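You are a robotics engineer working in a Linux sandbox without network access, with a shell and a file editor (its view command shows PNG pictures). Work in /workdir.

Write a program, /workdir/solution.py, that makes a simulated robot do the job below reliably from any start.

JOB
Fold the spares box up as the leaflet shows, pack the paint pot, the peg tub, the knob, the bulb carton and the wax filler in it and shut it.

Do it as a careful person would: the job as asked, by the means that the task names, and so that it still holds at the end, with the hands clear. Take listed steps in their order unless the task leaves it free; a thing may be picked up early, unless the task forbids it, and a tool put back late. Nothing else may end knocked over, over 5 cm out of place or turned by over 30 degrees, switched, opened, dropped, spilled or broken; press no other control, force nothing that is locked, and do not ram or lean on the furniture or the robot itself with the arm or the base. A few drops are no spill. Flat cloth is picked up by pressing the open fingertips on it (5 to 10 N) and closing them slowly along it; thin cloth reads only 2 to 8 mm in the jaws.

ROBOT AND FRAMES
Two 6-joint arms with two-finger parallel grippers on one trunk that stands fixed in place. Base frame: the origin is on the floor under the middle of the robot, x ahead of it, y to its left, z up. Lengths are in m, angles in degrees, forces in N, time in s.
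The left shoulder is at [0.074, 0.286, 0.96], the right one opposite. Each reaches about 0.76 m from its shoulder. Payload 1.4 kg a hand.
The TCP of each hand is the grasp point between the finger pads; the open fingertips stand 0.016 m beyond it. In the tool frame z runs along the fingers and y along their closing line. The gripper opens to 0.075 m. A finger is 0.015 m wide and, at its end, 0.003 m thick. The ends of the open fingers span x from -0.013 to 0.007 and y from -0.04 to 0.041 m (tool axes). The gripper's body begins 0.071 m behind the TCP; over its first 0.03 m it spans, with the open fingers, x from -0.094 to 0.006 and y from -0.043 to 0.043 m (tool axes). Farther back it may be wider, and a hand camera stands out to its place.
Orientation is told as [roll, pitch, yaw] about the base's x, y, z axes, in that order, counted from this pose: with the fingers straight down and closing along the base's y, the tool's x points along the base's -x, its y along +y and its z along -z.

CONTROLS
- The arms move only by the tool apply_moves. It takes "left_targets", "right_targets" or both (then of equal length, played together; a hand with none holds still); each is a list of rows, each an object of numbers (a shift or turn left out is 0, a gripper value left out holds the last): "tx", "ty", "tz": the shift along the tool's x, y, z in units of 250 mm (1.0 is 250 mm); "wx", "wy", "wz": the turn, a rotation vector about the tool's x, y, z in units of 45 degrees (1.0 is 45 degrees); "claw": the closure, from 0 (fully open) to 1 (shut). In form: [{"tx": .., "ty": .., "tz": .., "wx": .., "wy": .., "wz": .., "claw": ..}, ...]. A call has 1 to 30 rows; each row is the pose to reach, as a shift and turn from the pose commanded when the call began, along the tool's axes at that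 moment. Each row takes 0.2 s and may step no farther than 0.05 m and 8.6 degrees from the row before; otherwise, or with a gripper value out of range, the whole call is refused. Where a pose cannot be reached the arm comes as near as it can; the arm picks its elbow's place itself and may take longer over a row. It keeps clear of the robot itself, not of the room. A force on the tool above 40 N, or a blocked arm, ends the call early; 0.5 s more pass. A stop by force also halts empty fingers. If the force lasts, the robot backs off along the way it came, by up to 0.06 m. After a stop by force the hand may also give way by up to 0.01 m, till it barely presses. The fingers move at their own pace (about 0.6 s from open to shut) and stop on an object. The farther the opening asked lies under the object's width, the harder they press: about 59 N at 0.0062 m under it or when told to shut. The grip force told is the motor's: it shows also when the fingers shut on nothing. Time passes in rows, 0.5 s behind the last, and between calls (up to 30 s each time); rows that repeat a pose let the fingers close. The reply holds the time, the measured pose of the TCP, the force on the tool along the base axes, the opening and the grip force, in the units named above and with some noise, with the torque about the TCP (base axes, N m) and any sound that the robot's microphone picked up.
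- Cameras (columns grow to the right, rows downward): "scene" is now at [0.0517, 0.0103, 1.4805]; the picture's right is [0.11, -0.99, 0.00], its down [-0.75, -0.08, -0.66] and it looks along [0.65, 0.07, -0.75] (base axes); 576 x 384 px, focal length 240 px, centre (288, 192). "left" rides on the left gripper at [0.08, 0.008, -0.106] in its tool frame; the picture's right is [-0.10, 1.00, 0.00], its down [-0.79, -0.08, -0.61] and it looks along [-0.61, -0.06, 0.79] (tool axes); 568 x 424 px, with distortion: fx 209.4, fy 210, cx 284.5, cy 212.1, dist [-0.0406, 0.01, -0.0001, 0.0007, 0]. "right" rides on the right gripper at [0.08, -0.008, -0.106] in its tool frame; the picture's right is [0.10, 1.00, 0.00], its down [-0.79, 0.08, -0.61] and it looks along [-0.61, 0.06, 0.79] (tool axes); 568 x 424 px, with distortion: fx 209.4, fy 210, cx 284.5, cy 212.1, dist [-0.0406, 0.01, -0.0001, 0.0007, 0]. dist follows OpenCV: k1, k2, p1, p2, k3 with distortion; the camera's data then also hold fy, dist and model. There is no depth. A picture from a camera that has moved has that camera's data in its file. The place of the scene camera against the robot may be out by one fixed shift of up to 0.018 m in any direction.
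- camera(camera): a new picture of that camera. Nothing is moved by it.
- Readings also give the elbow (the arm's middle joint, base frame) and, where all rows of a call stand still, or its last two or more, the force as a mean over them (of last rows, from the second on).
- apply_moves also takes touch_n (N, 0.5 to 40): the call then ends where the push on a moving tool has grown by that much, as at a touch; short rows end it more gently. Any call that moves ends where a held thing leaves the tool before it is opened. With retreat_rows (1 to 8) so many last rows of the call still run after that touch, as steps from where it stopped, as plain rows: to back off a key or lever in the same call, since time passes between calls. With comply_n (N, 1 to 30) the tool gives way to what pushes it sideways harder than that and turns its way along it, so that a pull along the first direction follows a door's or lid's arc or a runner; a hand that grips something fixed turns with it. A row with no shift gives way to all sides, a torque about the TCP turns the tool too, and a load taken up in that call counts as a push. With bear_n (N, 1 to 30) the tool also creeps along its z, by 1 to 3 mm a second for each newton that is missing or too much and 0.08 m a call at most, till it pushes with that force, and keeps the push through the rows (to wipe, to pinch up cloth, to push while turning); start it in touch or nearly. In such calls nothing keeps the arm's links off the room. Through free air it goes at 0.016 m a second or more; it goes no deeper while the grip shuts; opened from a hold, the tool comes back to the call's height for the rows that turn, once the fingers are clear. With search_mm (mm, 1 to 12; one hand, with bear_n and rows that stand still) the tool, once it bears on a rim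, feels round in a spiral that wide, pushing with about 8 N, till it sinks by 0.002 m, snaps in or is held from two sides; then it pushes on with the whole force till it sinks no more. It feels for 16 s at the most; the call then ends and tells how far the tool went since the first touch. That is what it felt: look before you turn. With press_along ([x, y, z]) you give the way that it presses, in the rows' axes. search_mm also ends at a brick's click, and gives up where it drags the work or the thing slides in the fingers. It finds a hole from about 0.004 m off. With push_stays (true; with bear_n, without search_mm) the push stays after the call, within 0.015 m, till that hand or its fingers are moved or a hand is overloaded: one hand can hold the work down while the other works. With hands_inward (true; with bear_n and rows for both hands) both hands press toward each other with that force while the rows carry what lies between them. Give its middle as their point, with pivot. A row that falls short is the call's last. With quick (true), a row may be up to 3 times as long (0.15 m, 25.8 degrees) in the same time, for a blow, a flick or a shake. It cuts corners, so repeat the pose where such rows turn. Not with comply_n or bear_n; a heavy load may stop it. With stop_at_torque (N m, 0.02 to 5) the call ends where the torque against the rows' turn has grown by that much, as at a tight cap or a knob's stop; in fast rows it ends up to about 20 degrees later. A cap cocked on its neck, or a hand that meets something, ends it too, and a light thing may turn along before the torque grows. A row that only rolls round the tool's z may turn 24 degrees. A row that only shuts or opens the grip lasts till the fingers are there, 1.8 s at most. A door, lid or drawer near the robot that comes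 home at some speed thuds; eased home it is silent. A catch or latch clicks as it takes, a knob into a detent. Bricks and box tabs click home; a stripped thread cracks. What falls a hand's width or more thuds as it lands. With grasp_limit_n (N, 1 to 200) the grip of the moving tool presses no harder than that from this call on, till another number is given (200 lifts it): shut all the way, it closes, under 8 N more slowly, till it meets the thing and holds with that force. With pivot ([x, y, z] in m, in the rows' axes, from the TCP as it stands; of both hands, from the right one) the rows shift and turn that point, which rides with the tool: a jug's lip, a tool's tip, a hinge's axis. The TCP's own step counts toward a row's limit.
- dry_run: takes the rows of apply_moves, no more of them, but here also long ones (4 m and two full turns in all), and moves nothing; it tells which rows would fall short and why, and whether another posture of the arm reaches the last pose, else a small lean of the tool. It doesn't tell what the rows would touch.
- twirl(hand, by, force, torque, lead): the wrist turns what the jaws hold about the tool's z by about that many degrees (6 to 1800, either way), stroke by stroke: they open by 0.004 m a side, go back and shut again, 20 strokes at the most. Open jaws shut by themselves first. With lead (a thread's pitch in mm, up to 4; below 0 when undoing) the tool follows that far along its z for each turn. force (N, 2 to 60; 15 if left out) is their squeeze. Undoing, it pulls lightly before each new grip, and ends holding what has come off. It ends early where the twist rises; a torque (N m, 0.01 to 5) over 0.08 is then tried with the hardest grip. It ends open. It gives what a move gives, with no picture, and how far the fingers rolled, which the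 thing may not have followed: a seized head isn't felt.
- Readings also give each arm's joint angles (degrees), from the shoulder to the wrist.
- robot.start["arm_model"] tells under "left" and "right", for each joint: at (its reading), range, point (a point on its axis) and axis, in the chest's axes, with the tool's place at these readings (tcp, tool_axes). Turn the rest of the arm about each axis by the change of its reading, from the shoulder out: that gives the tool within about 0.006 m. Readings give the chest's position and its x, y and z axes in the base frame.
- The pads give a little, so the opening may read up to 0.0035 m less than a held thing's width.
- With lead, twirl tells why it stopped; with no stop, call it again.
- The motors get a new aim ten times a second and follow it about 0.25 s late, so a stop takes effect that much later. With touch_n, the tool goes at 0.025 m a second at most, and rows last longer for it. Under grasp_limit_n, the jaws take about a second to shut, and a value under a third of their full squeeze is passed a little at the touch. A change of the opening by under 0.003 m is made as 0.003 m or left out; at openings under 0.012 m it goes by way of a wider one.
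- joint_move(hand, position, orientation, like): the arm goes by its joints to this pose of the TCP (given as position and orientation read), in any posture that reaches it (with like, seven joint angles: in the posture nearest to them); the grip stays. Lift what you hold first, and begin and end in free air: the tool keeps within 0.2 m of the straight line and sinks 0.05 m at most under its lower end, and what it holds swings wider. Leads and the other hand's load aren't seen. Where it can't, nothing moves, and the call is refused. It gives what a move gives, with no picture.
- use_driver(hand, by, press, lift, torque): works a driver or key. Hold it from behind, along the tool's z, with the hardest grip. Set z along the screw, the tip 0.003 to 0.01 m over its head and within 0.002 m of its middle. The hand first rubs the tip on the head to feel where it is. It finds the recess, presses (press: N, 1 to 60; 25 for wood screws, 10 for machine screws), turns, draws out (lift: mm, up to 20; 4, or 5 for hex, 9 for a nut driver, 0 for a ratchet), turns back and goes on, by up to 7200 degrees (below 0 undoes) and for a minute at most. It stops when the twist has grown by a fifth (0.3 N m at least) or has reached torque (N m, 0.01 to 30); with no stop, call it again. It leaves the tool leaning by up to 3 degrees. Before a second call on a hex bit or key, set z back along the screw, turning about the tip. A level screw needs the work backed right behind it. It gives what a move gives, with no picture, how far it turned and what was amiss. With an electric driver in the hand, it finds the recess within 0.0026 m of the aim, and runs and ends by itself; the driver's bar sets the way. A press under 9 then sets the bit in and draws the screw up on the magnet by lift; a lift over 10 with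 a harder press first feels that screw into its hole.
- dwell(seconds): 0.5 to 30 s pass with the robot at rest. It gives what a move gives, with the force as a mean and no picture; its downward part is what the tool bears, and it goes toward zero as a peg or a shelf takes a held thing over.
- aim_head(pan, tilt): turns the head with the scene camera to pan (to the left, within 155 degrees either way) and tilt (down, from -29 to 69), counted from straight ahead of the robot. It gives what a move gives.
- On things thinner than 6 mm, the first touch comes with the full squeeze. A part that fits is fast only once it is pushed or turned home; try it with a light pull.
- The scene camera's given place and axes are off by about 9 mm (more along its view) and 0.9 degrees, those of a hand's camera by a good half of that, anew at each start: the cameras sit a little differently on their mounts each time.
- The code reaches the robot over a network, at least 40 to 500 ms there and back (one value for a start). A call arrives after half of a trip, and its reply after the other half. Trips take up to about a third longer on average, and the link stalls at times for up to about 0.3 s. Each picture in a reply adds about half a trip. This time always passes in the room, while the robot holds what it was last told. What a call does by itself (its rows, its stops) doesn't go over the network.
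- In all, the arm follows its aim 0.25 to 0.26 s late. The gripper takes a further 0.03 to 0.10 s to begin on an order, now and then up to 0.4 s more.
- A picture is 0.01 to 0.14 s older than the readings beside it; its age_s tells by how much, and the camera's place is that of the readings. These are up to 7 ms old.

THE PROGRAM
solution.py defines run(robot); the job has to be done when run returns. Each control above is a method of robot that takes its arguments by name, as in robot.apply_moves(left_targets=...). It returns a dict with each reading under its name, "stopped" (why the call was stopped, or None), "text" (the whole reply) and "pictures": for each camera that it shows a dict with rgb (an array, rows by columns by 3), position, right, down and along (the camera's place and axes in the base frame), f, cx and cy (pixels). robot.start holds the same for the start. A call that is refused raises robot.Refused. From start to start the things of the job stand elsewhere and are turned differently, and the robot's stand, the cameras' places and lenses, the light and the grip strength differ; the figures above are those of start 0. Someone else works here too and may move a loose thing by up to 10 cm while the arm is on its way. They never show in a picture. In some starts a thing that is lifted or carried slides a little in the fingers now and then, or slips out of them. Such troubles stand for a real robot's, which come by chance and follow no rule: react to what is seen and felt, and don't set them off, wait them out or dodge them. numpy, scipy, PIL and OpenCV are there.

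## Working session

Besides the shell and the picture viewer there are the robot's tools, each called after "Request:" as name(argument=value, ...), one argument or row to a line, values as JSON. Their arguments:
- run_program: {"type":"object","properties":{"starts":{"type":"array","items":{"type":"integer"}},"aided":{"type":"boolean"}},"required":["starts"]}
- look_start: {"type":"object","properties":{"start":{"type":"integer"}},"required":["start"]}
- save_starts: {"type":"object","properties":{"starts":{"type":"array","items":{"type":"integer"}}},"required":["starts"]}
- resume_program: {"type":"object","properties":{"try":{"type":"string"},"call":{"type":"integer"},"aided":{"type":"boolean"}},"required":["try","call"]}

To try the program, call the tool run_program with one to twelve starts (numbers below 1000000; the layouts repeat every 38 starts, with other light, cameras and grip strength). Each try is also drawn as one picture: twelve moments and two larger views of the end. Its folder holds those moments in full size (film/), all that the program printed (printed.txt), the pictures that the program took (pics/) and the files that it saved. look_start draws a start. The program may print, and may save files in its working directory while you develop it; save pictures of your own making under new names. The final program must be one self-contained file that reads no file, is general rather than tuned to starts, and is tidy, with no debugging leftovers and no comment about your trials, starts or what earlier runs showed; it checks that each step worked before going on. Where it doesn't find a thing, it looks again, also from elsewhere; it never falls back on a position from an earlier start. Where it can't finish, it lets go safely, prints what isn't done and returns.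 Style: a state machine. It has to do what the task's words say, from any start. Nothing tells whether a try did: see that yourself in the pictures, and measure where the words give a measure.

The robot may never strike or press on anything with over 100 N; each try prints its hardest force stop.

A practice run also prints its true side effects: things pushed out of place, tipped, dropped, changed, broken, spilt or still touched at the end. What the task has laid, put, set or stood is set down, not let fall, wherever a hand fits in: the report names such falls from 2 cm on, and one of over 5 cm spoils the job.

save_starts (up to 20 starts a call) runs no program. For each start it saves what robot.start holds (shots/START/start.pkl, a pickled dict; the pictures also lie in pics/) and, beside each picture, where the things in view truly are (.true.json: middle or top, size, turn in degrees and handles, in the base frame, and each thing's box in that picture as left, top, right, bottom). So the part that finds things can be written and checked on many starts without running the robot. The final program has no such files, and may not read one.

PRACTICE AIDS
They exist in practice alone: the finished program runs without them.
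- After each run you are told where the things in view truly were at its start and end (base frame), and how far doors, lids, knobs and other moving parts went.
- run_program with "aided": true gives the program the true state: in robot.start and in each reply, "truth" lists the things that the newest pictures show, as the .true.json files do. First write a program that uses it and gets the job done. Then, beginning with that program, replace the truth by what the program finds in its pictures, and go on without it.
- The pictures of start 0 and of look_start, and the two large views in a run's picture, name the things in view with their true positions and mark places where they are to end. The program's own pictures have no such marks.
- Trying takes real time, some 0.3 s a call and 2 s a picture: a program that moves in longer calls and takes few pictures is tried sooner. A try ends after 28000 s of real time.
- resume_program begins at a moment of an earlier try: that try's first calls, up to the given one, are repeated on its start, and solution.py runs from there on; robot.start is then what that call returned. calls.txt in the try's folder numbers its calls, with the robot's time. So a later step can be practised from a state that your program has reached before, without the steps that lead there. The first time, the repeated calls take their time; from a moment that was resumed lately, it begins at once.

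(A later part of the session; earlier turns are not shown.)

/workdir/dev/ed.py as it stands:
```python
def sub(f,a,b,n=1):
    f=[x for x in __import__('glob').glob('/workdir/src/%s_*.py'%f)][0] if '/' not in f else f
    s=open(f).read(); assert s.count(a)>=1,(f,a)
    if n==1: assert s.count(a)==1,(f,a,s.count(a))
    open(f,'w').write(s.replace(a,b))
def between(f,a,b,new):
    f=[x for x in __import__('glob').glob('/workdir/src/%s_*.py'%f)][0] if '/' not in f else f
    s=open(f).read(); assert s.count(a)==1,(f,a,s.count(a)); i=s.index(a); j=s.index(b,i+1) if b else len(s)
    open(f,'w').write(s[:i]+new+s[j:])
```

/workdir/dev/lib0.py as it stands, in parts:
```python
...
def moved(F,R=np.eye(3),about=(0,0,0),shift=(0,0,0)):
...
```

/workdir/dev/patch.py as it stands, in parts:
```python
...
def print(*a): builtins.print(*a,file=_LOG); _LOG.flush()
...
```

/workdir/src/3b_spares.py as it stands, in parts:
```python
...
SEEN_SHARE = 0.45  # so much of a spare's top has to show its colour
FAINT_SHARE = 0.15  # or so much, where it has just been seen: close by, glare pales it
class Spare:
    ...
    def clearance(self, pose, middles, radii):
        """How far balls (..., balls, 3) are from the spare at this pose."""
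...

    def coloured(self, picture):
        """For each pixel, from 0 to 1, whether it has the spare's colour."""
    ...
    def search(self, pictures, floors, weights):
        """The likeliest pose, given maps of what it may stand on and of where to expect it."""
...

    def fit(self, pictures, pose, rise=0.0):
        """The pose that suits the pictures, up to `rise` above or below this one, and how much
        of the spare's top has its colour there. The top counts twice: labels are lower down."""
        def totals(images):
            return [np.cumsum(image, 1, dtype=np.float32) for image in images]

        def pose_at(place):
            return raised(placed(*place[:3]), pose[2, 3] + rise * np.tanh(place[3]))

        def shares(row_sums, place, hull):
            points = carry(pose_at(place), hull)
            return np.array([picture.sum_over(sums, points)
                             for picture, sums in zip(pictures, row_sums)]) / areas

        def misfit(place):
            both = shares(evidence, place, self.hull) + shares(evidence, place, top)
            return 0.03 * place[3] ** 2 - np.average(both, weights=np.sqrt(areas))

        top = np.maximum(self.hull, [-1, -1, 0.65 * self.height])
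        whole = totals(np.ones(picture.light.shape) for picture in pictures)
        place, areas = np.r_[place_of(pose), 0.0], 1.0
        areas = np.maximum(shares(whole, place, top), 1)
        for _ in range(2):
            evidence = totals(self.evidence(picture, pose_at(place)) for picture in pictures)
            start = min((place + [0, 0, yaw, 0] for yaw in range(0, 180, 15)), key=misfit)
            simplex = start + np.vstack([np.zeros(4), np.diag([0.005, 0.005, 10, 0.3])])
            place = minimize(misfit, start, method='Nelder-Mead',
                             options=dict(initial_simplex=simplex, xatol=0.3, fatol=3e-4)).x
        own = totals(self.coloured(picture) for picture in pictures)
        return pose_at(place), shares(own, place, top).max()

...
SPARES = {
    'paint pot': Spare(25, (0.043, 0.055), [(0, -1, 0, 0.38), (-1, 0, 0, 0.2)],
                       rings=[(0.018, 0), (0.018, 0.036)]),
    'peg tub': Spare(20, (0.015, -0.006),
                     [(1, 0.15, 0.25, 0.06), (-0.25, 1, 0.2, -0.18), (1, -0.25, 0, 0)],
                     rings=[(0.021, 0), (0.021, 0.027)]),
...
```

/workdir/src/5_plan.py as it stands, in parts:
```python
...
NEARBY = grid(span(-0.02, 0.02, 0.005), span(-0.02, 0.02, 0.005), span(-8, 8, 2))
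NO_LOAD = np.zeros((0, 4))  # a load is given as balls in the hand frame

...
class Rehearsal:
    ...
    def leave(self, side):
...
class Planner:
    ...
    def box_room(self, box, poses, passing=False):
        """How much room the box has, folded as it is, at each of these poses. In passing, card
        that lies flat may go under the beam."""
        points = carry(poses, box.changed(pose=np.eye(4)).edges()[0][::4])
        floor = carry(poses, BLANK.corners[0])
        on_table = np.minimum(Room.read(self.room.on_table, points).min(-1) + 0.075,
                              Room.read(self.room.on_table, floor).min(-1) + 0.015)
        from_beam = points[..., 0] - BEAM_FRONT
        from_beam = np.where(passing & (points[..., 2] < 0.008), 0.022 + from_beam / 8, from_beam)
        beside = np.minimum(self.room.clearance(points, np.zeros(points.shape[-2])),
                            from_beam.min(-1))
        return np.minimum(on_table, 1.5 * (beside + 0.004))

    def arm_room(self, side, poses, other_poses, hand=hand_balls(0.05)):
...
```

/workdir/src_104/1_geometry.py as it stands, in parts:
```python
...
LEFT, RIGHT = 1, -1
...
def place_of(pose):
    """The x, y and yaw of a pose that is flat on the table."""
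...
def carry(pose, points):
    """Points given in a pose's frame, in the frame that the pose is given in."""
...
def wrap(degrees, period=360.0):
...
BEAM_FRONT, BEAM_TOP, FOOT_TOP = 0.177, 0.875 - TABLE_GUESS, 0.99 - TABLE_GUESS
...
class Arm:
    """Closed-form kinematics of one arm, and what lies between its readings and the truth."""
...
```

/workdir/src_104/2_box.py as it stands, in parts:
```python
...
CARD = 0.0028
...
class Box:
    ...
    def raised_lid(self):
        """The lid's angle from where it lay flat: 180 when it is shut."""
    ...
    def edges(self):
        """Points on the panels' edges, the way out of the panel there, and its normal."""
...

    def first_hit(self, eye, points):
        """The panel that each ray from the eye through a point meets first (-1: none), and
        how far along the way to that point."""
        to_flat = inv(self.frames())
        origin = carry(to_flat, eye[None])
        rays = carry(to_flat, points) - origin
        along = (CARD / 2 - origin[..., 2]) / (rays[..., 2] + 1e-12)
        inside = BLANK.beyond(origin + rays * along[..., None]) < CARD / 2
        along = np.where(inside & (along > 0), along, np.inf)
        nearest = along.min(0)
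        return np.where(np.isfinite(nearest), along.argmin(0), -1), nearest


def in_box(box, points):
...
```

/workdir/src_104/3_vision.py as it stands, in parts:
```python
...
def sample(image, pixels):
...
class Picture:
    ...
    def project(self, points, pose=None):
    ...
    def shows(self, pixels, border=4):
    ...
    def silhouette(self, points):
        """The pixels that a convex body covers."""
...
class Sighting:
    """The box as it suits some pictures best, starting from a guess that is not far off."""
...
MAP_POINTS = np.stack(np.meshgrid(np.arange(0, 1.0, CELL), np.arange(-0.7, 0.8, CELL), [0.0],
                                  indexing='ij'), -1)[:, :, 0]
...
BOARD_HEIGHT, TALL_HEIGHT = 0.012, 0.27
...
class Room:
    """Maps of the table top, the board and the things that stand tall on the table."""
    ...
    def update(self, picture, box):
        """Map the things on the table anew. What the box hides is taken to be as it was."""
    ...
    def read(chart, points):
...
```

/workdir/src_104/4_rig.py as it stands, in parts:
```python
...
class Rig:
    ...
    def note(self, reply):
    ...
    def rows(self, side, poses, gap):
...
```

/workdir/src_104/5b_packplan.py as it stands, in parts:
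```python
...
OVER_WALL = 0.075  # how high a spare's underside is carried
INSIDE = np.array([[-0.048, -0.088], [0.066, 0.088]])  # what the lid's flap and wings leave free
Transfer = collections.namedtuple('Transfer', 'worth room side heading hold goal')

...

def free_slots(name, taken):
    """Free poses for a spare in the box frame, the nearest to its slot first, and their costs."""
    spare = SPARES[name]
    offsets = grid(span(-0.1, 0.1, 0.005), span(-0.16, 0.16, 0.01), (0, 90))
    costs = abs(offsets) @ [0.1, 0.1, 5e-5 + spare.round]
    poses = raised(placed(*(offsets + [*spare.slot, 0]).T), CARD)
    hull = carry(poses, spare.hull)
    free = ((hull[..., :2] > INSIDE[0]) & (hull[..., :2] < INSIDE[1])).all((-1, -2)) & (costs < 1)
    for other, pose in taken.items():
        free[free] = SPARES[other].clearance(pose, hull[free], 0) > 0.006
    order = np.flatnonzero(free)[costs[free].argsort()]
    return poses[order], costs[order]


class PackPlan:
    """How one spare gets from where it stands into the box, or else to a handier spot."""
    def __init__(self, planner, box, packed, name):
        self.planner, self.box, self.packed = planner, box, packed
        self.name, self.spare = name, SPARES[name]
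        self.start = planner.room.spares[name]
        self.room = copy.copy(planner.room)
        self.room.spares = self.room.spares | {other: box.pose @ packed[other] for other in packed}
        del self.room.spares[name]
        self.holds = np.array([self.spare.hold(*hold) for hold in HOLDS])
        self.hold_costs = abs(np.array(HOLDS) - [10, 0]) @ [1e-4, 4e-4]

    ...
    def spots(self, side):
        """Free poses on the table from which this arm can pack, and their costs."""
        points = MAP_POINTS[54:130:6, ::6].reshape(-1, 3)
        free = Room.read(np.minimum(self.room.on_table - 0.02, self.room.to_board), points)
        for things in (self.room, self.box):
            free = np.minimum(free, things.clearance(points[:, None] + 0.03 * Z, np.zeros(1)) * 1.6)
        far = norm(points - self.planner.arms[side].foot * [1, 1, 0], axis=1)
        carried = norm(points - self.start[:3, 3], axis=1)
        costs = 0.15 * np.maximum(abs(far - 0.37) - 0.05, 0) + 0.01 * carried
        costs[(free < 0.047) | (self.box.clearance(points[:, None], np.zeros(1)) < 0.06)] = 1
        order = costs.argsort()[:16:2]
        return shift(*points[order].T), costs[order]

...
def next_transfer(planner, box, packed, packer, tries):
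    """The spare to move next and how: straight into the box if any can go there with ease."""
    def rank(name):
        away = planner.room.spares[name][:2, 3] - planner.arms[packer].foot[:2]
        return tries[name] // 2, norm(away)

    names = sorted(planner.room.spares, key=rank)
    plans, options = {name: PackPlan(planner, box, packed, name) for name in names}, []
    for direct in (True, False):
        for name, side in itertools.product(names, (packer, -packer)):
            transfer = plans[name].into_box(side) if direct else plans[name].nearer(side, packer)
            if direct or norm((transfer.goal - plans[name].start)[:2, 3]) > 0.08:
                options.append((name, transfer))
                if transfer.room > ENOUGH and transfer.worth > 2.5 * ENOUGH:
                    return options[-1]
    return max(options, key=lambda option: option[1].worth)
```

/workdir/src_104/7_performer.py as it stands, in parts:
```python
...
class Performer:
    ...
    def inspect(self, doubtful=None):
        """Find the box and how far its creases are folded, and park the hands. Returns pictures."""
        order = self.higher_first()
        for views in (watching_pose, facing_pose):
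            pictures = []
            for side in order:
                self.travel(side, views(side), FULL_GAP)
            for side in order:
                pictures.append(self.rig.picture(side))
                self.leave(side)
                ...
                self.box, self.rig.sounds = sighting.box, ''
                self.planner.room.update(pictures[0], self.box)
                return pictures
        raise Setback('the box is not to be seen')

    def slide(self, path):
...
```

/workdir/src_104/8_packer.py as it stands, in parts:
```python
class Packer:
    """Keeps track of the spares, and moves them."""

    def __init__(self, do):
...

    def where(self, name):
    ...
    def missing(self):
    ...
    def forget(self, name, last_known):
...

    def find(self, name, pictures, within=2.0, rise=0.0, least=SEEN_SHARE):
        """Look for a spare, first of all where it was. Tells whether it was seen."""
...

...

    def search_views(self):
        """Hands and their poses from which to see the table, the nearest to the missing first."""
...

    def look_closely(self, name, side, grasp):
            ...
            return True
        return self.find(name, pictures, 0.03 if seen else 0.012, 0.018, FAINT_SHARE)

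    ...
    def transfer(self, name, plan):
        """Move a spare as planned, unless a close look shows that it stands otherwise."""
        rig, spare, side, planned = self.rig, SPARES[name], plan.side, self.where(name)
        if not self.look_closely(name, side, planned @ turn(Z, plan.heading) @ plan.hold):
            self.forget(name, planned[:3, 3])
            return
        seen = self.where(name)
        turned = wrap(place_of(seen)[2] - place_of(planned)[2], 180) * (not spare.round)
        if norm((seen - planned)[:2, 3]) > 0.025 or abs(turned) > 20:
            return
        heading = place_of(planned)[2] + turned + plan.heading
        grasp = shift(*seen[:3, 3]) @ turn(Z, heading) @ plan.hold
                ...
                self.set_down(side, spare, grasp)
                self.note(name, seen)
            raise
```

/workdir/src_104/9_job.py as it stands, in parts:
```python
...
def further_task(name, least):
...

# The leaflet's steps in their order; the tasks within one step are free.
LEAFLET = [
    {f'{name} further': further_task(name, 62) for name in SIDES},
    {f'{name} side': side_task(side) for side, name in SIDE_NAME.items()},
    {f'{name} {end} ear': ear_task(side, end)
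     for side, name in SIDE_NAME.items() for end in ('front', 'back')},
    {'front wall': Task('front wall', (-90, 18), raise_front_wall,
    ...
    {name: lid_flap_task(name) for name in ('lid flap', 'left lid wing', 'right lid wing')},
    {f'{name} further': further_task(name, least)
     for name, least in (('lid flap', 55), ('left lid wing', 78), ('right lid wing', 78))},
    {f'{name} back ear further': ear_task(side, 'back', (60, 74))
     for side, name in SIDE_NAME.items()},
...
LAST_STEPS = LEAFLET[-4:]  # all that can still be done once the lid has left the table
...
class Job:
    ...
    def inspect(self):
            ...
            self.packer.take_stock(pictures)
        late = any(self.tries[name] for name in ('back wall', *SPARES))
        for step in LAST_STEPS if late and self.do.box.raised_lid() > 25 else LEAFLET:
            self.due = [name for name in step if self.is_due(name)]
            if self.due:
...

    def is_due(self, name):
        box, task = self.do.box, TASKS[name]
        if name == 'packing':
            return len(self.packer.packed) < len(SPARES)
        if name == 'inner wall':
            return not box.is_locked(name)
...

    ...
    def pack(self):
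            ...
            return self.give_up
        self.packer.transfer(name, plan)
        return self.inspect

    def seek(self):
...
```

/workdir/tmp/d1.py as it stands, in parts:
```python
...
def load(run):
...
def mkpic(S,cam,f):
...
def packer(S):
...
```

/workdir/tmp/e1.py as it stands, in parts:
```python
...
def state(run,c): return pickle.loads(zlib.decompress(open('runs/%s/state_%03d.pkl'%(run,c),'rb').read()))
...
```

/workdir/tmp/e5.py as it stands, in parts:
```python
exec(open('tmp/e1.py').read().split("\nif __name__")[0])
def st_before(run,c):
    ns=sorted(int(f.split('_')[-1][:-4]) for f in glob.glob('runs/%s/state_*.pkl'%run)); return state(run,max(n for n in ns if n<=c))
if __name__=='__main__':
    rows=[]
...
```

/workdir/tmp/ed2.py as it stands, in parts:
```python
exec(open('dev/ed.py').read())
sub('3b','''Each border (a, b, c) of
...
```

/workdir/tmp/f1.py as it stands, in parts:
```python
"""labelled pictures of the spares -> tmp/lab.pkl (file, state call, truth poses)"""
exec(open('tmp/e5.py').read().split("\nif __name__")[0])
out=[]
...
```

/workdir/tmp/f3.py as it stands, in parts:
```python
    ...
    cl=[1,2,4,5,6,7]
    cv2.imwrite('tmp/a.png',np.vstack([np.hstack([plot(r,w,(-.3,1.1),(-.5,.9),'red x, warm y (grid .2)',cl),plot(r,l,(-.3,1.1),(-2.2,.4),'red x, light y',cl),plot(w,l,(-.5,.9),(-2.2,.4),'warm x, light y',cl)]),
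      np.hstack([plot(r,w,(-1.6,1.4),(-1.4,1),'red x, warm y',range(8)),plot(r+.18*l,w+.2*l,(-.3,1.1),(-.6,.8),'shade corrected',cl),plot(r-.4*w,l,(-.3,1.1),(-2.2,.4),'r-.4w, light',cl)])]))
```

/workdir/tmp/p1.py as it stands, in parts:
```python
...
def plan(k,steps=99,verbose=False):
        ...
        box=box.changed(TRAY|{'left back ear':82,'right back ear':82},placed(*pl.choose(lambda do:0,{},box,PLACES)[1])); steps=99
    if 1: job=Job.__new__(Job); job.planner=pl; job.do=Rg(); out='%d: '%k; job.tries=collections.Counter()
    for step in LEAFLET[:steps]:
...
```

```bash
cd /workdir; cat > tmp/ed3.py <<'EOF'
exec(open('dev/ed.py').read())
sub('2','''    def first_hit(self, eye, points):''','''    def beside(self, points):
        """How far points of the box frame are from all that the box covers, seen from above."""
        outline = carry(inv(self.pose), self.edges()[0])
        return np.maximum(outline.min(0) - points, points - outline.max(0))[..., :2].max(-1)

    def first_hit(self, eye, points):''')
sub('5','''        return np.minimum(on_table, 1.5 * (beside + 0.004))
''','''        for spare in self.room.spares.values() if box.raised_lid() > LID_UP else ():
            in_the_open = box.beside((inv(poses) @ spare)[..., :3, 3]) - BESIDE_LID
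            beside = np.minimum(beside, in_the_open)
        return np.minimum(on_table, 1.5 * (beside + 0.004))
''')
sub('5','''NO_LOAD = np.zeros((0, 4))''','''LID_UP = 25  # degrees from which the lid counts as raised
BESIDE_LID = 0.045  # how far a spare has to be from under it for a hand to get there
NO_LOAD = np.zeros((0, 4))''')
sub('9','self.do.box.raised_lid() > 25 else','self.do.box.raised_lid() > LID_UP else')
sub('9',"('left lid wing', 78), ('right lid wing', 78)","('left lid wing', 82), ('right lid wing', 82)")
# planning
between('5b','INSIDE = np.array','Transfer = ','''INSIDE = np.array([[-0.048, -0.088], [0.066, 0.088]])  # where spares are put
FREE = np.array([[-0.057, -0.098, -1], [0.09, 0.098, 0.053]])  # what the shut lid leaves free
''')
sub('5b','''def free_slots(name, taken):''','''def in_the_way(packed):
    """The spares in the box that would keep the lid, its flap or its wings from going home."""
    hulls = {name: carry(pose, SPARES[name].hull) for name, pose in packed.items()}
    return [name for name, hull in hulls.items() if ((hull < FREE[0]) | (hull > FREE[1])).any()]


def free_slots(name, taken):''')
between('5b','        self.planner, self.box, self.packed = planner, box, packed','        self.holds = ','''        self.planner, self.box, self.name, self.spare = planner, box, name, SPARES[name]
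        self.packed = {other: pose for other, pose in packed.items() if other != name}
        self.room = copy.copy(planner.room)
        self.room.spares = self.room.spares | {other: box.pose @ packed[other] for other in packed}
        self.start = self.room.spares.pop(name)
''')
sub('5b','''        costs[(free < 0.047) | (self.box.clearance(points[:, None], np.zeros(1)) < 0.06)] = 1
''','''        beside = self.box.beside(carry(inv(self.box.pose), points))
        costs[(free < 0.047) | (beside < BESIDE_LID + 0.015)] = 1
''')
sub('5b','''        free = np.minimum(self.room.on_table - 0.02, self.room.to_board), points)''' if 0 else '''        for things in (self.room, self.box):
            free = np.minimum(free, things.clearance(points[:, None] + 0.03 * Z, np.zeros(1)) * 1.6)
''','''        free = np.minimum(free, 1.6 * self.room.clearance(points[:, None] + 0.03 * Z, np.zeros(1)))
''')
between('5b','    def rank(name):','    for direct in (True, False):','''    def rank(name):
        return tries[name] // 2, norm(plans[name].start[:2, 3] - planner.arms[packer].foot[:2])

    plans = {name: PackPlan(planner, box, packed, name)
             for name in in_the_way(packed) or planner.room.spares}
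    names, options = sorted(plans, key=rank), []
''')
# packer
between('8','    def find(self, name, pictures','    def search_views','''    def in_sight(self, picture, point):
        pixel, eye = picture.project(point[None]), picture.pose[:3, 3]
        return ((point - eye) @ picture.pose[:3, 2] > 0.03 and picture.shows(pixel)[0]
                and not sample(np.float32(picture.fingers), pixel).any()
                and self.do.box.first_hit(eye, point[None])[1][0] > 1)

    def find(self, name, pictures, within=2.0, least=SEEN_SHARE):
        """Look for a spare, first of all where it was. Tells whether it was seen."""
        spare, room = SPARES[name], self.room
        last = self.last_known[name] if name in self.missing() else self.where(name)[:3, 3]
        away = norm((MAP_POINTS - last)[..., :2], axis=-1)
        likely = (room.on_table > 0) & (room.to_tall > 0.02) | (room.to_board < 0.02)
        likely &= (away < within) & (MAP_POINTS[..., 0] > BEAM_FRONT)
        weights = likely / (1 + (away / 0.15) ** 2)
        floors = np.where(in_box(self.do.box, MAP_POINTS), CARD, room.board * BOARD_HEIGHT)
        pose = spare.search(pictures, floors, weights)
        top = pose[:3, 3] + spare.height * Z
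        pictures = [picture for picture in pictures if self.in_sight(picture, top)]
        if not pictures:
            return False
        pose, share = spare.fit(pictures, pose)
        if share > least:
            self.note(name, pose)
        return share > least

    def take_stock(self, pictures):
        """See where each spare is now. One counts as packed only while it is seen in the box."""
        for name in SPARES:
            seen = self.find(name, pictures, 0.14) or self.find(name, pictures)
            if name in self.packed and not seen:
                self.forget(name, self.where(name)[:3, 3])

''')
sub('8',"0.03 if seen else 0.012, 0.018, FAINT_SHARE)","0.03 if seen else 0.012, FAINT_SHARE)")
sub('8','''        """Move a spare as planned, unless a close look shows that it stands otherwise."""''','''        """Move a spare as planned, unless a close look shows that it stands otherwise. Tells
        whether it was moved."""''')
sub('8','''            self.forget(name, planned[:3, 3])
            return
''','''            self.forget(name, planned[:3, 3])
            return False
''')
sub('8','''        if norm((seen - planned)[:2, 3]) > 0.025 or abs(turned) > 20:
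            return
''','''        stowed = name in self.packed and name not in in_the_way(self.packed)
        if stowed or norm((seen - planned)[:2, 3]) > 0.025 or abs(turned) > 20:
            return False
''')
sub('8','''                self.note(name, seen)
            raise
''','''                self.note(name, seen)
            raise
        return True
''')
sub('3b','''    def fit(self, pictures, pose, rise=0.0):
        """The pose that suits the pictures, up to `rise` above or below this one, and how much
        of the spare's top has its colour there. The top counts twice: labels are lower down."""''','''    def fit(self, pictures, pose):
        """The pose that suits the pictures, and how much of the spare's top has its colour there.
        The top counts twice, as labels are lower down. It takes two pictures to tell the height."""''')
sub('3b','''        top = np.maximum(self.hull, [-1, -1, 0.65 * self.height])
''','''        top = np.maximum(self.hull, [-1, -1, 0.65 * self.height])
        rise = 0.035 * (len(pictures) > 1)
''')
sub('3b','0.03 * place[3] ** 2','0.1 * place[3] ** 2')
sub('3b','np.diag([0.005, 0.005, 10, 0.3])','np.diag([0.005, 0.005, 10, 0.2])')
sub('7','''                self.planner.room.update(pictures[0], self.box)
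''','''                self.planner.room.update(pictures[0], self.box)
                for picture, pose in zip(pictures, sighting.poses):
                    picture.pose = pose
''')
sub('9','''            return len(self.packer.packed) < len(SPARES)
''','''            return len(self.packer.packed) < len(SPARES) or bool(in_the_way(self.packer.packed))
''')
sub('9','''        self.packer.transfer(name, plan)
        return self.inspect
''','''        if self.packer.transfer(name, plan):
            return self.inspect
        self.do.leave(plan.side)
        return self.position if self.is_due('packing') else self.inspect
''')
EOF
python3 tmp/ed3.py; cat dev/off.py | head; cat > tmp/f5.py <<'EOF'
exec(open('tmp/e5.py').read().split("\nif __name__")[0])
L=pickle.load(open('tmp/lab.pkl','rb'))
def one(o):
    S=state(o['run'],o['call']); pk=packer(S); ps=[mkpic(S,*p) for p in o['ps']]; rows=[]; box=pk.do.box
    if o['kind']=='inspect':
        ps=ps[-1:]+ps[:-1]
        if box.raised_lid()>75: return []
        for p,q in zip(ps,Sighting(box,ps).poses): p.pose=q
    for n,(pose,how) in o['poses'].items():
        if o['kind']=='close' and n!=o['who'] or n in pk.missing(): continue
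        sp=SPARES[n]; sh=[]; f=sp.fit
        def g(*a): r=f(*a); sh.append(r[1]); return r
        sp.fit=g
        if o['kind']=='close': ok=pk.find(n,ps[1:],.14); ok=pk.find(n,ps,.03 if ok else .012,FAINT_SHARE)
        else: ok=pk.find(n,ps,.14) or pk.find(n,ps)
        del sp.fit
        rows.append((o['kind'],n,how,o['run'],o['call'],ok,sh[-1] if sh else -1,(pk.where(n)-pose)[:3,3]*1e3,wrap(place_of(pk.where(n))[2]-place_of(pose)[2],180)*(not sp.round),n in in_the_way(pk.packed)))
    return rows
if __name__=='__main__':
    from multiprocessing import Pool
    with Pool(2) as p: R=sum(p.map(one,[o for o in L if o['kind'] in sys.argv[1:] and (o['kind']=='close' or o['run']>'097')],4),[])
    pickle.dump(R,open('tmp/f5.pkl','wb'))
    for kind,how,n in itertools.product(sys.argv[1:],('true','packed'),SPARES):
        Q=[r for r in R if r[:3]==(kind,n,how)]
        if not Q: continue
        e=np.array([r[7] for r in Q]); print(kind,how,n,len(Q),'unseen',sum(not r[5] for r in Q),'share p2 %.2f'%np.percentile([r[6] for r in Q],2),'xy',np.percentile(norm(e[:,:2],axis=1),[50,95,100]).round(0),'dz',np.percentile(e[:,2],[0,5,50,95,100]).round(0),'yaw %.0f'%np.percentile([abs(r[8]) for r in Q],95),'way',sum(r[9] for r in Q))
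    bad=[r for r in R if not r[5] or norm(r[7][:2])>(18 if r[0]=='inspect' else 7) or r[9] or r[0]=='close' and abs(r[7][2])>7]
    for r in bad[:30]: print('  ',r[0][0],*r[1:6],'%.2f'%r[6],np.int32(r[7]),r[9])
    print(len(bad))
EOF
time OMP_NUM_THREADS=1 python3 tmp/f5.py close inspect; cat tmp/p1.out
```

```text
"""offline helpers: exec the program's source parts + load collected data"""
import glob, pickle, sys, time
for _f in sorted(glob.glob('/workdir/src/[0-9]*.py')): exec(compile(open(_f).read(),_f,'exec'))
np.set_printoptions(precision=4, suppress=True, linewidth=200)
RUNS={int(d.split('start')[1]):d for d in glob.glob('/workdir/runs/05[5-8]_*')}
def loadrun(d):
    out=pickle.load(open(d+'/data.pkl','rb')); fs=[f for f in sorted(glob.glob(d+'/pics/*.png')) if '000_' not in f]
    for o,f in zip(out,fs): o['pic']['rgb']=cv2.imread(f)[:,:,::-1]; o['file']=f
    return out
def told(d):
close true paint pot 28 unseen 0 share p2 0.81 xy [2. 5. 6.] dz [-2. -1.  1.  4.  4.] yaw 0 way 0
close true peg tub 45 unseen 0 share p2 0.93 xy [4. 6. 6.] dz [-1.  0.  3.  4.  7.] yaw 0 way 0
close true knob 29 unseen 0 share p2 0.65 xy [4. 7. 7.] dz [2. 3. 5. 7. 8.] yaw 0 way 0
close true bulb carton 28 unseen 0 share p2 0.88 xy [3. 6. 6.] dz [-2. -1.  2.  5.  7.] yaw 3 way 0
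close true wax filler 28 unseen 0 share p2 0.70 xy [ 4.  9. 62.] dz [-3. -1.  2.  5.  5.] yaw 2 way 0
inspect true paint pot 103 unseen 0 share p2 0.77 xy [ 3.  8. 11.] dz [-0.  1.  3.  5.  6.] yaw 0 way 0
inspect true peg tub 104 unseen 0 share p2 0.98 xy [ 4.  8. 10.] dz [ 1.  2.  3.  6. 10.] yaw 0 way 0
inspect true knob 103 unseen 0 share p2 0.67 xy [ 4.  8. 10.] dz [-0. -0.  3.  6.  7.] yaw 0 way 0
inspect true bulb carton 103 unseen 0 share p2 0.92 xy [3. 8. 9.] dz [-0.  1.  4.  6.  9.] yaw 5 way 0
inspect true wax filler 103 unseen 0 share p2 0.90 xy [  4.   9. 261.] dz [-2.  0.  3.  6. 35.] yaw 8 way 0
inspect packed paint pot 41 unseen 0 share p2 0.73 xy [6. 9. 9.] dz [1. 3. 4. 9. 9.] yaw 0 way 0
inspect packed peg tub 40 unseen 0 share p2 0.96 xy [ 4.  6. 32.] dz [1. 2. 3. 6. 7.] yaw 0 way 0
inspect packed knob 41 unseen 0 share p2 0.71 xy [ 4.  9. 11.] dz [1. 1. 4. 5. 7.] yaw 0 way 0
inspect packed bulb carton 41 unseen 0 share p2 0.89 xy [3. 7. 8.] dz [2. 2. 4. 6. 7.] yaw 11 way 0
inspect packed wax filler 41 unseen 0 share p2 0.91 xy [ 3.  8. 13.] dz [-7.  1.  5.  7.  7.] yaw 8 way 0
   c wax filler true 089_start43 921 True 1.18 [-7 -2  3] False
   c knob believed 089_start45 758 True 0.90 [-1  6  5] False
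   c knob true 089_start62 680 True 0.85 [-4 -2  7] False
   c bulb carton believed 089_start64 818 True 0.92 [-8 -9  3] False
   c bulb carton believed 089_start64 829 True 0.90 [-7 -8  2] False
   c wax filler believed 089_start64 874 True 0.60 [-11  -6  -3] False
   c wax filler true 089_start74 845 True 4.01 [-61   9   0] False
   c wax filler believed 097_start109 854 True 1.21 [-13  -8   3] False
   i wax filler true 097_start76 47 True 1465.49 [-175 -192   34] False
   i wax filler true 097_start76 582 True 1451.34 [-174 -190   34] False
   i wax filler true 097_start76 582 True 1451.34 [-174 -190   34] False
   c knob believed 097_start84 707 True 0.47 [-3  6  6] False
   c peg tub believed 097_start85 800 True 1.04 [-6  2  3] False
   c knob true 097_start85 883 True 0.86 [-5 -4  5] False
   i peg tub packed 097_start86 826 True 0.99 [-30 -10   1] False
   c bulb carton true 097_start89 795 True 1.02 [-2  0  7] False
   i wax filler true 104_start169 47 True 0.75 [21 -7 -2] False
   c wax filler believed 104_start173 730 True 0.83 [-4  7  0] False
   c wax filler true 104_start177 652 True 1.26 [-5  7  3] False
   c knob believed 104_start180 696 True 0.95 [-5 10  7] False
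20
multiprocessing.pool.RemoteTraceback: 
"""
Traceback (most recent call last):
  File "/workdir/tmp/p1.py", line 30, in plan
    job.do.box=box; job.due=[n for n in step if n=='packing' or job.is_due(n)]
                                                                ~~~~~~~~~~^^^
  File "/workdir/src/9_job.py", line 150, in is_due
    if name == 'pressing' and name not in self.made:  # the last millimetres do not show
                                          ^^^^^^^^^
AttributeError: 'Job' object has no attribute 'made'
"""

The above exception was the direct cause of the following exception:

Traceback (most recent call last):
  File "/workdir/tmp/p1.py", line 46, in <module>
    with Pool(2) as p: R=p.starmap(plan,[(k,st[0] if st else 99,sum(a.count('v') for a in sys.argv[1:])) for k in ks],1)
                         ~~~~~~~~~^^^^^^^^^^^^^^^^^^^^^^^^^^^^^^^^^^^^^^^^^^^^^^^^^^^^^^^^^^^^^^^^^^^^^^^^^^^^^^^^^^^^^^
AttributeError: 'Job' object has no attribute 'made'
real	2m36.240s
user	4m21.201s
sys	0m21.674s
```

```bash
cd /workdir; sed -i 's/job.tries=collections.Counter()$/job.tries=collections.Counter(); job.made=set()/' tmp/p1.py; cat > tmp/f6.py <<'EOF'
exec(open('tmp/f5.py').read().split("\nif __name__")[0])
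ims=[]
for run,c in (('097_start76',47),('089_start74',845),('104_start169',47),('097_start86',826)):
    o=[o for o in L if o['run']==run and o['call']==c][0]; n='peg tub' if c==826 else 'wax filler'; S=state(run,c); pk=packer(S); ps=[mkpic(S,*p) for p in o['ps']]; sp=SPARES[n]; f=sp.fit
    def g(pics_,pose):
        r=f(pics_,pose); print(run,len(pics_),np.round(pose[:3,3],3),np.round(r[0][:3,3],3),r[1],np.round(o['poses'][n][0][:3,3],3),[np.int32(p.project(pose[None,:3,3]))[0].tolist() for p in pics_]); return r
    sp.fit=g; pk.find(n,ps,.14); del sp.fit
    row=[]
    for p in (ps+ps)[:3]:
        im=np.uint8(p.rgb[:,:,::-1]).copy(); im[sp.coloured(p)>.5]=(255,0,255); cv2.circle(im,tuple(int(v) for v in p.project(o['poses'][n][0][None,:3,3])[0]),14,(0,255,0)); row.append(cv2.resize(im,(400,290)))
    ims.append(np.hstack(row))
cv2.imwrite('tmp/a.png',np.vstack(ims))
EOF
python3 tmp/f6.py;  (OMP_NUM_THREADS=1 nohup python3 tmp/p1.py 5 20 26 30 33 36 2 3 > tmp/p1.out 2>&1 &)
```

```text
097_start76 2 [ 0.41  -0.29   0.012] [ 0.241 -0.502  0.047] 1450.187 [ 0.416 -0.31   0.012] [[235, 3], [382, 194]]
089_start74 1 [0.695 0.    0.012] [0.635 0.011 0.012] 4.010151 [0.696 0.002 0.012] [[348, 14]]
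104_start169 2 [ 0.505 -0.405  0.012] [ 0.484 -0.398  0.014] 1.0075266 [ 0.484 -0.395  0.012] [[241, 232], [421, 165]]
097_start86 3 [0.36  0.155 0.003] [0.354 0.152 0.007] 0.9907621 [0.381 0.162 0.003] [[248, 115], [345, 183], [233, 211]]
```

View /workdir/tmp/a.png

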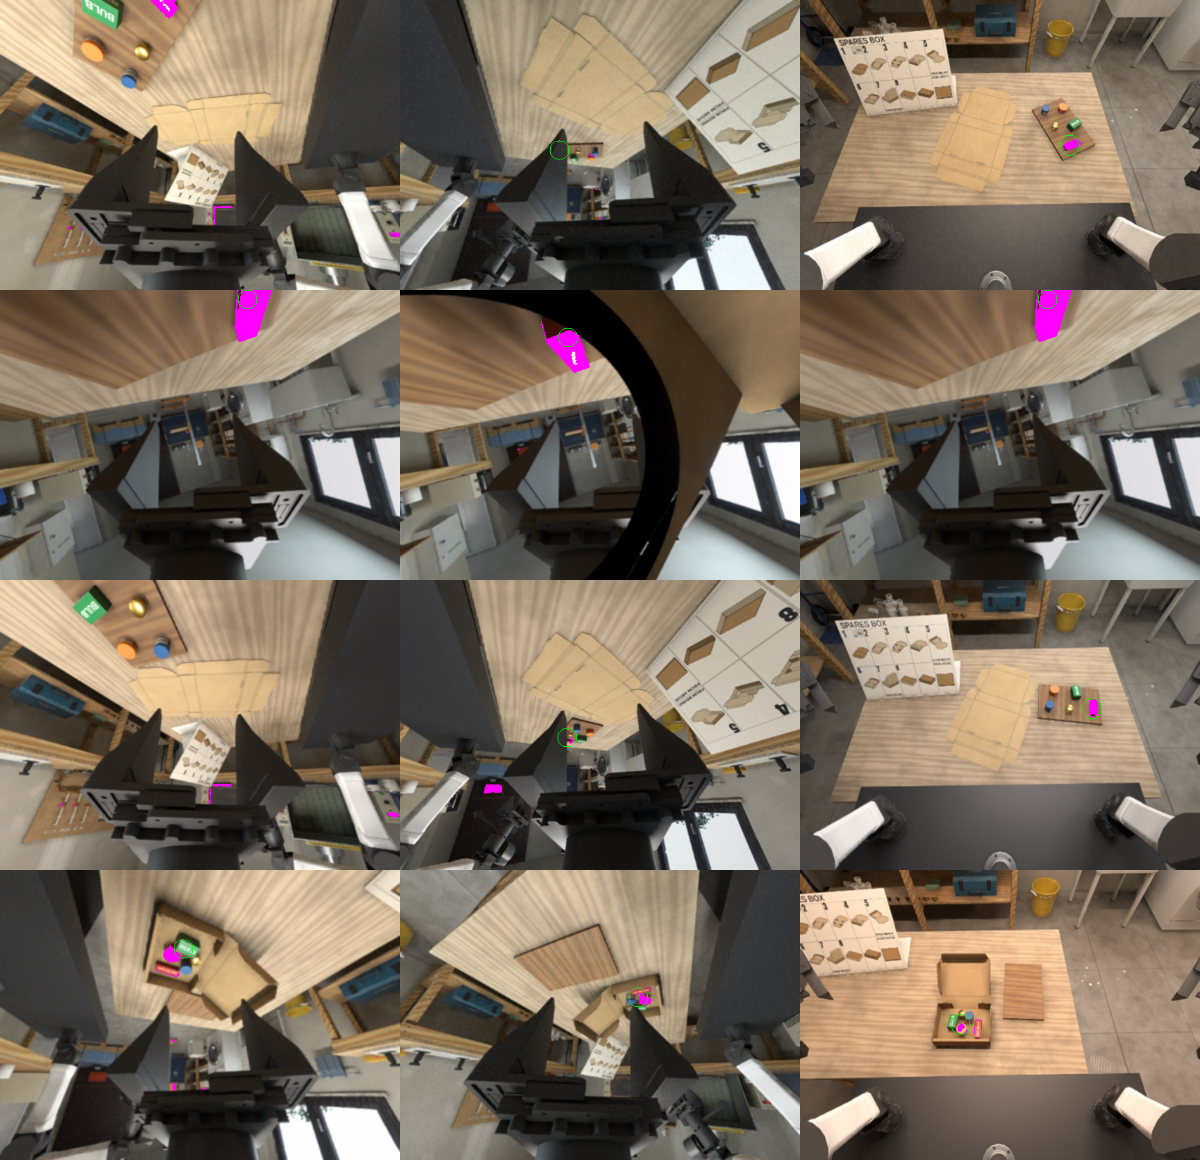

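```bash
cd /workdir; cat > tmp/ed4.py <<'EOF'
exec(open('dev/ed.py').read())
sub('3b','''            return [np.cumsum(image, 1, dtype=np.float32) for image in images]
''','''            return [np.pad(np.cumsum(image[1:-1], 1, dtype=np.float32), ((1, 1), (0, 0)))
                    for image in images]
''')
EOF
python3 tmp/ed4.py; cat > tmp/f7.py <<'EOF'
exec(open('tmp/f5.py').read().split("\nif __name__")[0])
def fp(o):
    S=state(o['run'],o['call']); ps=[mkpic(S,*p) for p in o['ps']]; rows=[]
    for n,(pose,how) in o['poses'].items():
        sp=SPARES[n]; old=[p.fingers.copy() for p in ps]
        for p in ps:
            pts=carry(pose,sp.hull+np.sign(sp.hull)*[1,1,1]*.015)
            if (carry(inv(p.pose),pts)[:,2]>.02).all(): p.fingers|=p.silhouette(pts)
        pk=packer(S); pk.forget(n,pose[:3,3])
        if pk.find(n,ps): rows.append((o['run'],o['call'],o['kind'],n,np.round(pk.where(n)[:3,3],3),np.round(pose[:3,3],3),n in pk.packed,round(float(Room.read(pk.room.on_table,pk.where(n)[:3,3])),3)))
        for p,f in zip(ps,old): p.fingers=f
    return rows
if __name__=='__main__':
    from multiprocessing import Pool
    Q=[o for o in L if o['run']>'097'][::3]
    with Pool(2) as p: R=sum(p.map(fp,Q,4),[])
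    print(len(Q),len(R)); [print(*r) for r in R[:40]]
EOF
time OMP_NUM_THREADS=1 python3 tmp/f7.py; cat tmp/p1.out
```

```text
97 86
097_start106 47 inspect paint pot [0.878 0.333 0.021] [ 0.487 -0.051  0.012] False 0.004
097_start106 694 inspect paint pot [0.873 0.32  0.027] [ 0.487 -0.051  0.012] False 0.018
097_start109 619 inspect paint pot [0.839 0.339 0.021] [ 0.477 -0.052  0.012] False 0.032
097_start109 734 close paint pot [0.84  0.522 0.   ] [ 0.477 -0.052  0.012] False -0.092
097_start110 47 inspect paint pot [ 1.027 -0.144  0.024] [ 0.574 -0.05   0.012] False -0.027
097_start110 47 inspect knob [0.912 0.121 0.02 ] [ 0.506 -0.104  0.012] False 0.052
097_start110 618 close paint pot [0.905 0.104 0.   ] [ 0.574 -0.05   0.012] False 0.057
097_start110 685 close knob [ 0.988 -0.083 -0.025] [0.409 0.146 0.003] False -0.022
097_start76 47 inspect knob [0.835 0.091 0.012] [ 0.502 -0.249  0.012] False 0.012
097_start76 674 close knob [ 0.84  -0.264  0.   ] [0.433 0.016 0.003] False 0.012
097_start76 743 close paint pot [ 0.857 -0.249  0.022] [0.405 0.131 0.003] False -0.002
097_start76 743 close knob [ 0.866 -0.38   0.   ] [0.435 0.017 0.003] False -0.018
097_start77 491 inspect knob [0.827 0.139 0.018] [ 0.48  -0.09   0.012] False 0.018
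097_start80 238 inspect knob [0.882 0.057 0.012] [ 0.649 -0.217  0.012] False 0.022
097_start80 697 close paint pot [ 0.95  -0.139 -0.007] [ 0.702 -0.286  0.012] False -0.047
097_start80 697 close knob [ 0.901 -0.308  0.   ] [ 0.649 -0.217  0.012] False 0.002
097_start84 633 inspect knob [0.88  0.099 0.021] [ 0.546 -0.093  0.012] False 0.032
097_start84 707 close paint pot [0.876 0.049 0.014] [ 0.616 -0.041  0.012] False 0.037
097_start84 707 close knob [ 0.933 -0.088 -0.022] [ 0.543 -0.096  0.012] False -0.022
097_start84 740 close paint pot [ 0.869 -0.004 -0.003] [ 0.616 -0.041  0.012] False 0.043
097_start84 740 close peg tub [ 0.514 -0.238 -0.009] [ 0.648 -0.122  0.012] False 0.177
097_start84 773 close paint pot [ 0.857 -0.015  0.   ] [ 0.616 -0.041  0.012] False 0.057
097_start84 806 close paint pot [ 0.847 -0.02   0.   ] [ 0.616 -0.041  0.012] False 0.067
097_start84 839 close paint pot [ 0.878 -0.009 -0.006] [ 0.616 -0.041  0.012] False 0.032
097_start84 872 close paint pot [ 0.85  -0.019  0.   ] [ 0.616 -0.041  0.012] False 0.062
097_start85 767 close paint pot [0.842 0.051 0.   ] [ 0.485 -0.137  0.012] False 0.057
097_start85 767 close knob [ 0.866 -0.063 -0.001] [ 0.571 -0.123  0.012] False 0.032
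097_start85 800 close paint pot [0.851 0.039 0.   ] [ 0.485 -0.137  0.012] False 0.047
097_start85 800 close knob [ 0.866 -0.067  0.   ] [ 0.571 -0.123  0.012] False 0.032
097_start85 859 close paint pot [0.893 0.027 0.003] [0.391 0.215 0.003] False 0.002
097_start85 859 close knob [ 0.85  -0.119  0.   ] [ 0.571 -0.123  0.012] False 0.043
097_start86 803 close paint pot [ 0.919 -0.064  0.008] [0.409 0.127 0.003] False -0.012
097_start87 871 inspect knob [0.85  0.055 0.012] [0.489 0.099 0.003] False 0.018
097_start87 746 close paint pot [ 0.802 -0.059  0.   ] [0.386 0.131 0.003] False 0.067
097_start89 697 inspect knob [0.885 0.074 0.014] [ 0.503 -0.245  0.012] False 0.022
097_start89 772 close paint pot [ 0.871 -0.159  0.005] [ 0.555 -0.174  0.012] False 0.043
097_start89 842 close paint pot [ 0.921 -0.162  0.006] [0.408 0.076 0.003] False -0.007
100_start133 472 inspect knob [0.888 0.134 0.015] [ 0.523 -0.081  0.012] False 0.027
100_start134 185 inspect paint pot [0.846 0.313 0.025] [ 0.478 -0.08   0.012] False 0.05
100_start136 182 inspect knob [0.856 0.114 0.009] [ 0.561 -0.136  0.012] False 0.002
real	1m43.294s
user	1m34.769s
sys	0m5.687s
```

```bash
cd /workdir; cat > tmp/ed5.py <<'EOF'
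exec(open('dev/ed.py').read())
sub('8','''        likely &= (away < within) & (MAP_POINTS[..., 0] > BEAM_FRONT)
''','''        likely &= (away < within) & IN_REACH
''')
sub('8','''class Packer:
''','''IN_REACH = (MAP_POINTS[..., 0] > BEAM_FRONT) & (
    norm(abs(MAP_POINTS) - Arm(LEFT).foot * [1, 1, 0], axis=-1) < 0.74)


class Packer:
''')
EOF
python3 tmp/ed5.py; grep -n "self.foot" src/1_geometry.py; time OMP_NUM_THREADS=1 python3 tmp/f7.py; cat tmp/p1.out
```

```text
163:        self.foot = np.array([0.06, 0.3 * side, 0.96 - TABLE_GUESS])
169:        self.stand = stand @ shift(*self.foot) @ pose_from(errors[12:18]) @ shift(*-self.foot)
174:        seats = (shift(*self.foot), shift(x=0.02), shift(z=UPPER_ARM),
185:        wrist = pose[..., :3, 3] - pose[..., :3, :3] @ TIP_FROM_WRIST - self.foot
97 17
097_start106 47 inspect paint pot [0.865 0.32  0.026] [ 0.487 -0.051  0.012] False 0.025
097_start106 694 inspect paint pot [0.852 0.357 0.023] [ 0.487 -0.051  0.012] False 0.011
097_start109 619 inspect paint pot [0.869 0.313 0.023] [ 0.477 -0.052  0.012] False 0.029
097_start109 734 close paint pot [0.84  0.522 0.   ] [ 0.477 -0.052  0.012] False -0.092
097_start76 674 close knob [ 0.841 -0.263  0.   ] [0.433 0.016 0.003] False 0.012
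097_start76 743 close knob [ 0.823 -0.373  0.02 ] [0.435 0.017 0.003] False 0.022
097_start84 740 close peg tub [ 0.514 -0.238 -0.009] [ 0.648 -0.122  0.012] False 0.177
100_start134 185 inspect paint pot [0.843 0.311 0.027] [ 0.478 -0.08   0.012] False 0.053
104_start169 700 close paint pot [ 0.798 -0.236  0.   ] [ 0.487 -0.204  0.012] False 0.052
104_start172 117 inspect paint pot [0.848 0.3   0.026] [ 0.486 -0.094  0.012] False 0.05
104_start172 225 inspect paint pot [0.871 0.331 0.017] [ 0.486 -0.094  0.012] False 0.015
104_start173 641 close paint pot [ 0.843 -0.174  0.012] [0.405 0.199 0.003] False 0.002
104_start173 641 close knob [ 0.898 -0.31  -0.026] [ 0.52  -0.242  0.012] False -0.052
104_start173 712 close paint pot [ 0.809 -0.176  0.009] [0.405 0.198 0.003] False 0.037
104_start173 712 close knob [ 0.862 -0.389 -0.023] [0.356 0.104 0.003] False -0.012
104_start177 742 close paint pot [ 0.811 -0.259  0.029] [0.534 0.051 0.   ] False 0.043
104_start177 742 close knob [ 0.874 -0.427 -0.016] [0.42  0.089 0.003] False -0.027
real	1m50.154s
user	1m36.049s
sys	0m6.029s
```

```bash
cd /workdir; cat > tmp/ed6.py <<'EOF'
exec(open('dev/ed.py').read())
sub('8','''        if share > least:
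            self.note(name, pose)
        return share > least
''','''        seen = share > least and Room.read(IN_REACH, pose[:3, 3])
        if seen:
            self.note(name, pose)
        return seen
''')
sub('9','''    {f'{name} further': further_task(name, least)
     for name, least in (('lid flap', 55), ('left lid wing', 82), ('right lid wing', 82))},
''','''    LID_FLAPS_FURTHER,
''')
sub('9','''# The leaflet's steps in their order''','''LID_FLAPS_FURTHER = {
    f'{name} further': further_task(name, least)
    for name, least in (('lid flap', 55), ('left lid wing', 82), ('right lid wing', 82))}

# The leaflet's steps in their order''')
sub('9','''        late = any(self.tries[name] for name in ('back wall', *SPARES))
        for step in LAST_STEPS if late and self.do.box.raised_lid() > LID_UP else LEAFLET:
''','''        for step in self.steps_left():
''')
sub('9','''    def is_due(self, name):''','''    def steps_left(self):
        """A raised lid stays up, unless it has refused to shut: then its flaps are seen to."""
        late = any(self.tries[name] for name in ('back wall', *SPARES))
        if not late or self.do.box.raised_lid() < LID_UP:
            return LEAFLET
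        refused = self.tries['shutting'] and self.do.box.raised_lid() < 90
        return [LID_FLAPS_FURTHER, *LAST_STEPS] if refused else LAST_STEPS

    def is_due(self, name):''')
EOF
python3 tmp/ed6.py; cat tmp/p1.out; cat tmp/t1.py; python3 tmp/t1.py; cat dev/build | head -40; dev/build resume=104_start177:722; tail -3 runs/104_start177/calls.txt | cut -c1-100; sed -n 720,724p runs/104_start177/calls.txt | cut -c1-100
```

```text
exec(open('dev/off.py').read())
import types
j=Job.__new__(Job); j.made=set(); j.packer=types.SimpleNamespace(packed={})
def due(**k):
    S={'LS':'left side','RS':'right side','FW':'front wall','BW':'back wall','LW':'left lid wing','RW':'right lid wing','TK':'lid flap'}
    a={S[n]:v for n,v in k.items() if n in S}|k.get('x',{})
    j.do=types.SimpleNamespace(box=Box(np.eye(4),a))
    print({n:v for n,v in k.items() if n!='x'},next([n for n in s if j.is_due(n)] for s in LEAFLET if any(map(j.is_due,s))))
due(); due(LS=13); due(LS=50); due(LS=75); due(LS=75,RS=13); due(LS=75,RS=75); due(LS=10,RS=20)
x=TRAY|{'left back ear':82,'right back ear':82}
due(x=x); due(x=x,TK=68,LW=52,RW=86); due(x=x,TK=68,LW=86,RW=86,BW=20); due(x=x,TK=68,LW=86,RW=86,BW=38)
{} ['left side', 'right side']
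{'LS': 13} ['left side']
{'LS': 50} ['left side further']
{'LS': 75} ['right side']
{'LS': 75, 'RS': 13} ['right side']
{'LS': 75, 'RS': 75} ['left front ear', 'left back ear', 'right front ear', 'right back ear']
{'LS': 10, 'RS': 20} ['left side', 'right side']
{} ['lid flap', 'left lid wing', 'right lid wing']
{'TK': 68, 'LW': 52, 'RW': 86} ['left lid wing further']
{'TK': 68, 'LW': 86, 'RW': 86, 'BW': 20} ['back wall']
{'TK': 68, 'LW': 86, 'RW': 86, 'BW': 38} ['packing']
#!/usr/bin/env python3
"""dev/build [final] [key=value ...] [resume=RUN:CALL] [exp=file]"""
import sys,glob,base64
src=''.join(open(f).read() for f in sorted(glob.glob('/workdir/src/[0-9]*.py')))
if sys.argv[1:]!=['final']:
    opt={k:(int(v) if v.lstrip('-').isdigit() else v) for k,v in (a.split('=') for a in sys.argv[1:])}; st=''
    if 'resume' in opt:
        r,c=opt['resume'].split(':'); d=sorted(glob.glob('/workdir/runs/%s*'%r))[0]; c=int(c); import pickle,zlib
        f=max((int(f.split('_')[-1][:-4]),f) for f in glob.glob(d+'/state_*.pkl') if int(f.split('_')[-1][:-4])<=c)[1]; S=pickle.loads(zlib.decompress(open(f,'rb').read()))
        for n,side,C,*_ in pickle.load(open(d+'/moves.pkl','rb')):
            if S['n']<n<=c: S['rig']['commanded'][side]=C
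        S['n']=c; st=base64.b64encode(zlib.compress(pickle.dumps(S))).decode(); print(f,S['state'])
    src+='\nOPT=%r\n'%opt+open('/workdir/dev/patch.py').read()+(open(opt['exp']).read() if 'exp' in opt else '')+'\nSTATE=%r\n'%st
compile(src,'s','exec'); open('/workdir/solution.py','w').write(src)
/workdir/runs/104_start177/state_722.pkl pack
1115 2364.2 s camera
1116 2366.3 s apply_moves
1117 2367.3 s apply_moves
720 1524.1 s camera
721 1527.7 s apply_moves
722 1527.9 s camera
723 1533.1 s apply_moves
724 1533.3 s camera
```

```bash
cd /workdir; pgrep -af p1.py | head -3; cp -r src src_105
```

```text
(no output)
```

Request:
resume_program(
  try="104_start177",
  call=722,
  aided=true,
)

```text
start 177: the program ran to its end; ended at 2013 s after 236 calls; force stops 0; side effects: none; picture: runs/105_start177/film.png
truly, at the start (base frame, m): spares box middle [0.307, 0.136, 0.741], turned -114.0 degrees; paint pot middle [0.641, -0.214, 0.77], turned -96.0 degrees; spares box inside top [0.309, 0.136, 0.743], turned -114.0 degrees; peg tub middle [0.611, -0.295, 0.765], turned -96.0 degrees; knob middle [0.555, -0.205, 0.766], turned -96.0 degrees; bulb carton middle [0.517, -0.283, 0.768], turned -88.0 degrees; wax filler middle [0.45, -0.214, 0.762], turned -101.0 degrees; spares box right side middle [0.255, 0.017, 0.741], turned to 0.0 degrees (shut 90.0, open 0.0); spares box right back ear middle [0.346, -0.023, 0.741], turned to 0.0 degrees (shut 90.0, open 0.0); spares box right front ear middle [0.161, 0.059, 0.741], turned to -0.0 degrees (shut 90.0, open 0.0); spares box back wall middle [0.399, 0.096, 0.741], turned to -0.0 degrees (shut 90.0, open 0.0); spares box front wall middle [0.216, 0.177, 0.741], turned to -0.0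 degrees (shut 90.0, open 0.0); spares box wall top middle [0.191, 0.188, 0.741], turned to -0.0 degrees (shut 90.0, open 0.0); spares box inner wall middle [0.167, 0.198, 0.741], turned to -0.0 degrees (shut 90.0, open 0.0); spares box right lid wing middle [0.44, -0.054, 0.741], turned to 0.0 degrees (shut 90.0, open 0.0); spares box lid middle [0.486, 0.057, 0.741], turned to 0.0 degrees (shut 90.0, open 0.0)
truly, at the end (base frame, m): 
truly, parts that move: spares box right side turns from 90 (shut) to 0 (open) degrees: 0 at the start, -0.1 to 135.2 on the way, 89.6 at the end; spares box right back ear turns from 90 (shut) to 0 (open) degrees: 0 at the start, -2.2 to 138.4 on the way, 90 at the end; spares box right front ear turns from 90 (shut) to 0 (open) degrees: -0 at the start, -1.2 to 139 on the way, 89.6 at the end; spares box back wall turns from 90 (shut) to 0 (open) degrees: -0 at the start, -0.4 to 90.5 on the way, 87.4 at the end; spares box front wall turns from 90 (shut) to 0 (open) degrees: -0 at the start, -0 to 91 on the way, 89.5 at the end; spares box wall top turns from 90 (shut) to 0 (open) degrees: -0 at the start, -0 to 98.7 on the way, 79.6 at the end; spares box inner wall turns from 90 (shut) to 0 (open) degrees: -0 at the start, -0 to 110.2 on the way, 99.4 at the end; spares box right lid wing turns from 90 (shut) to 0 (open) degrees: 0 at the start, 0 to 147.2 on the way, 87.7 at the end
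```

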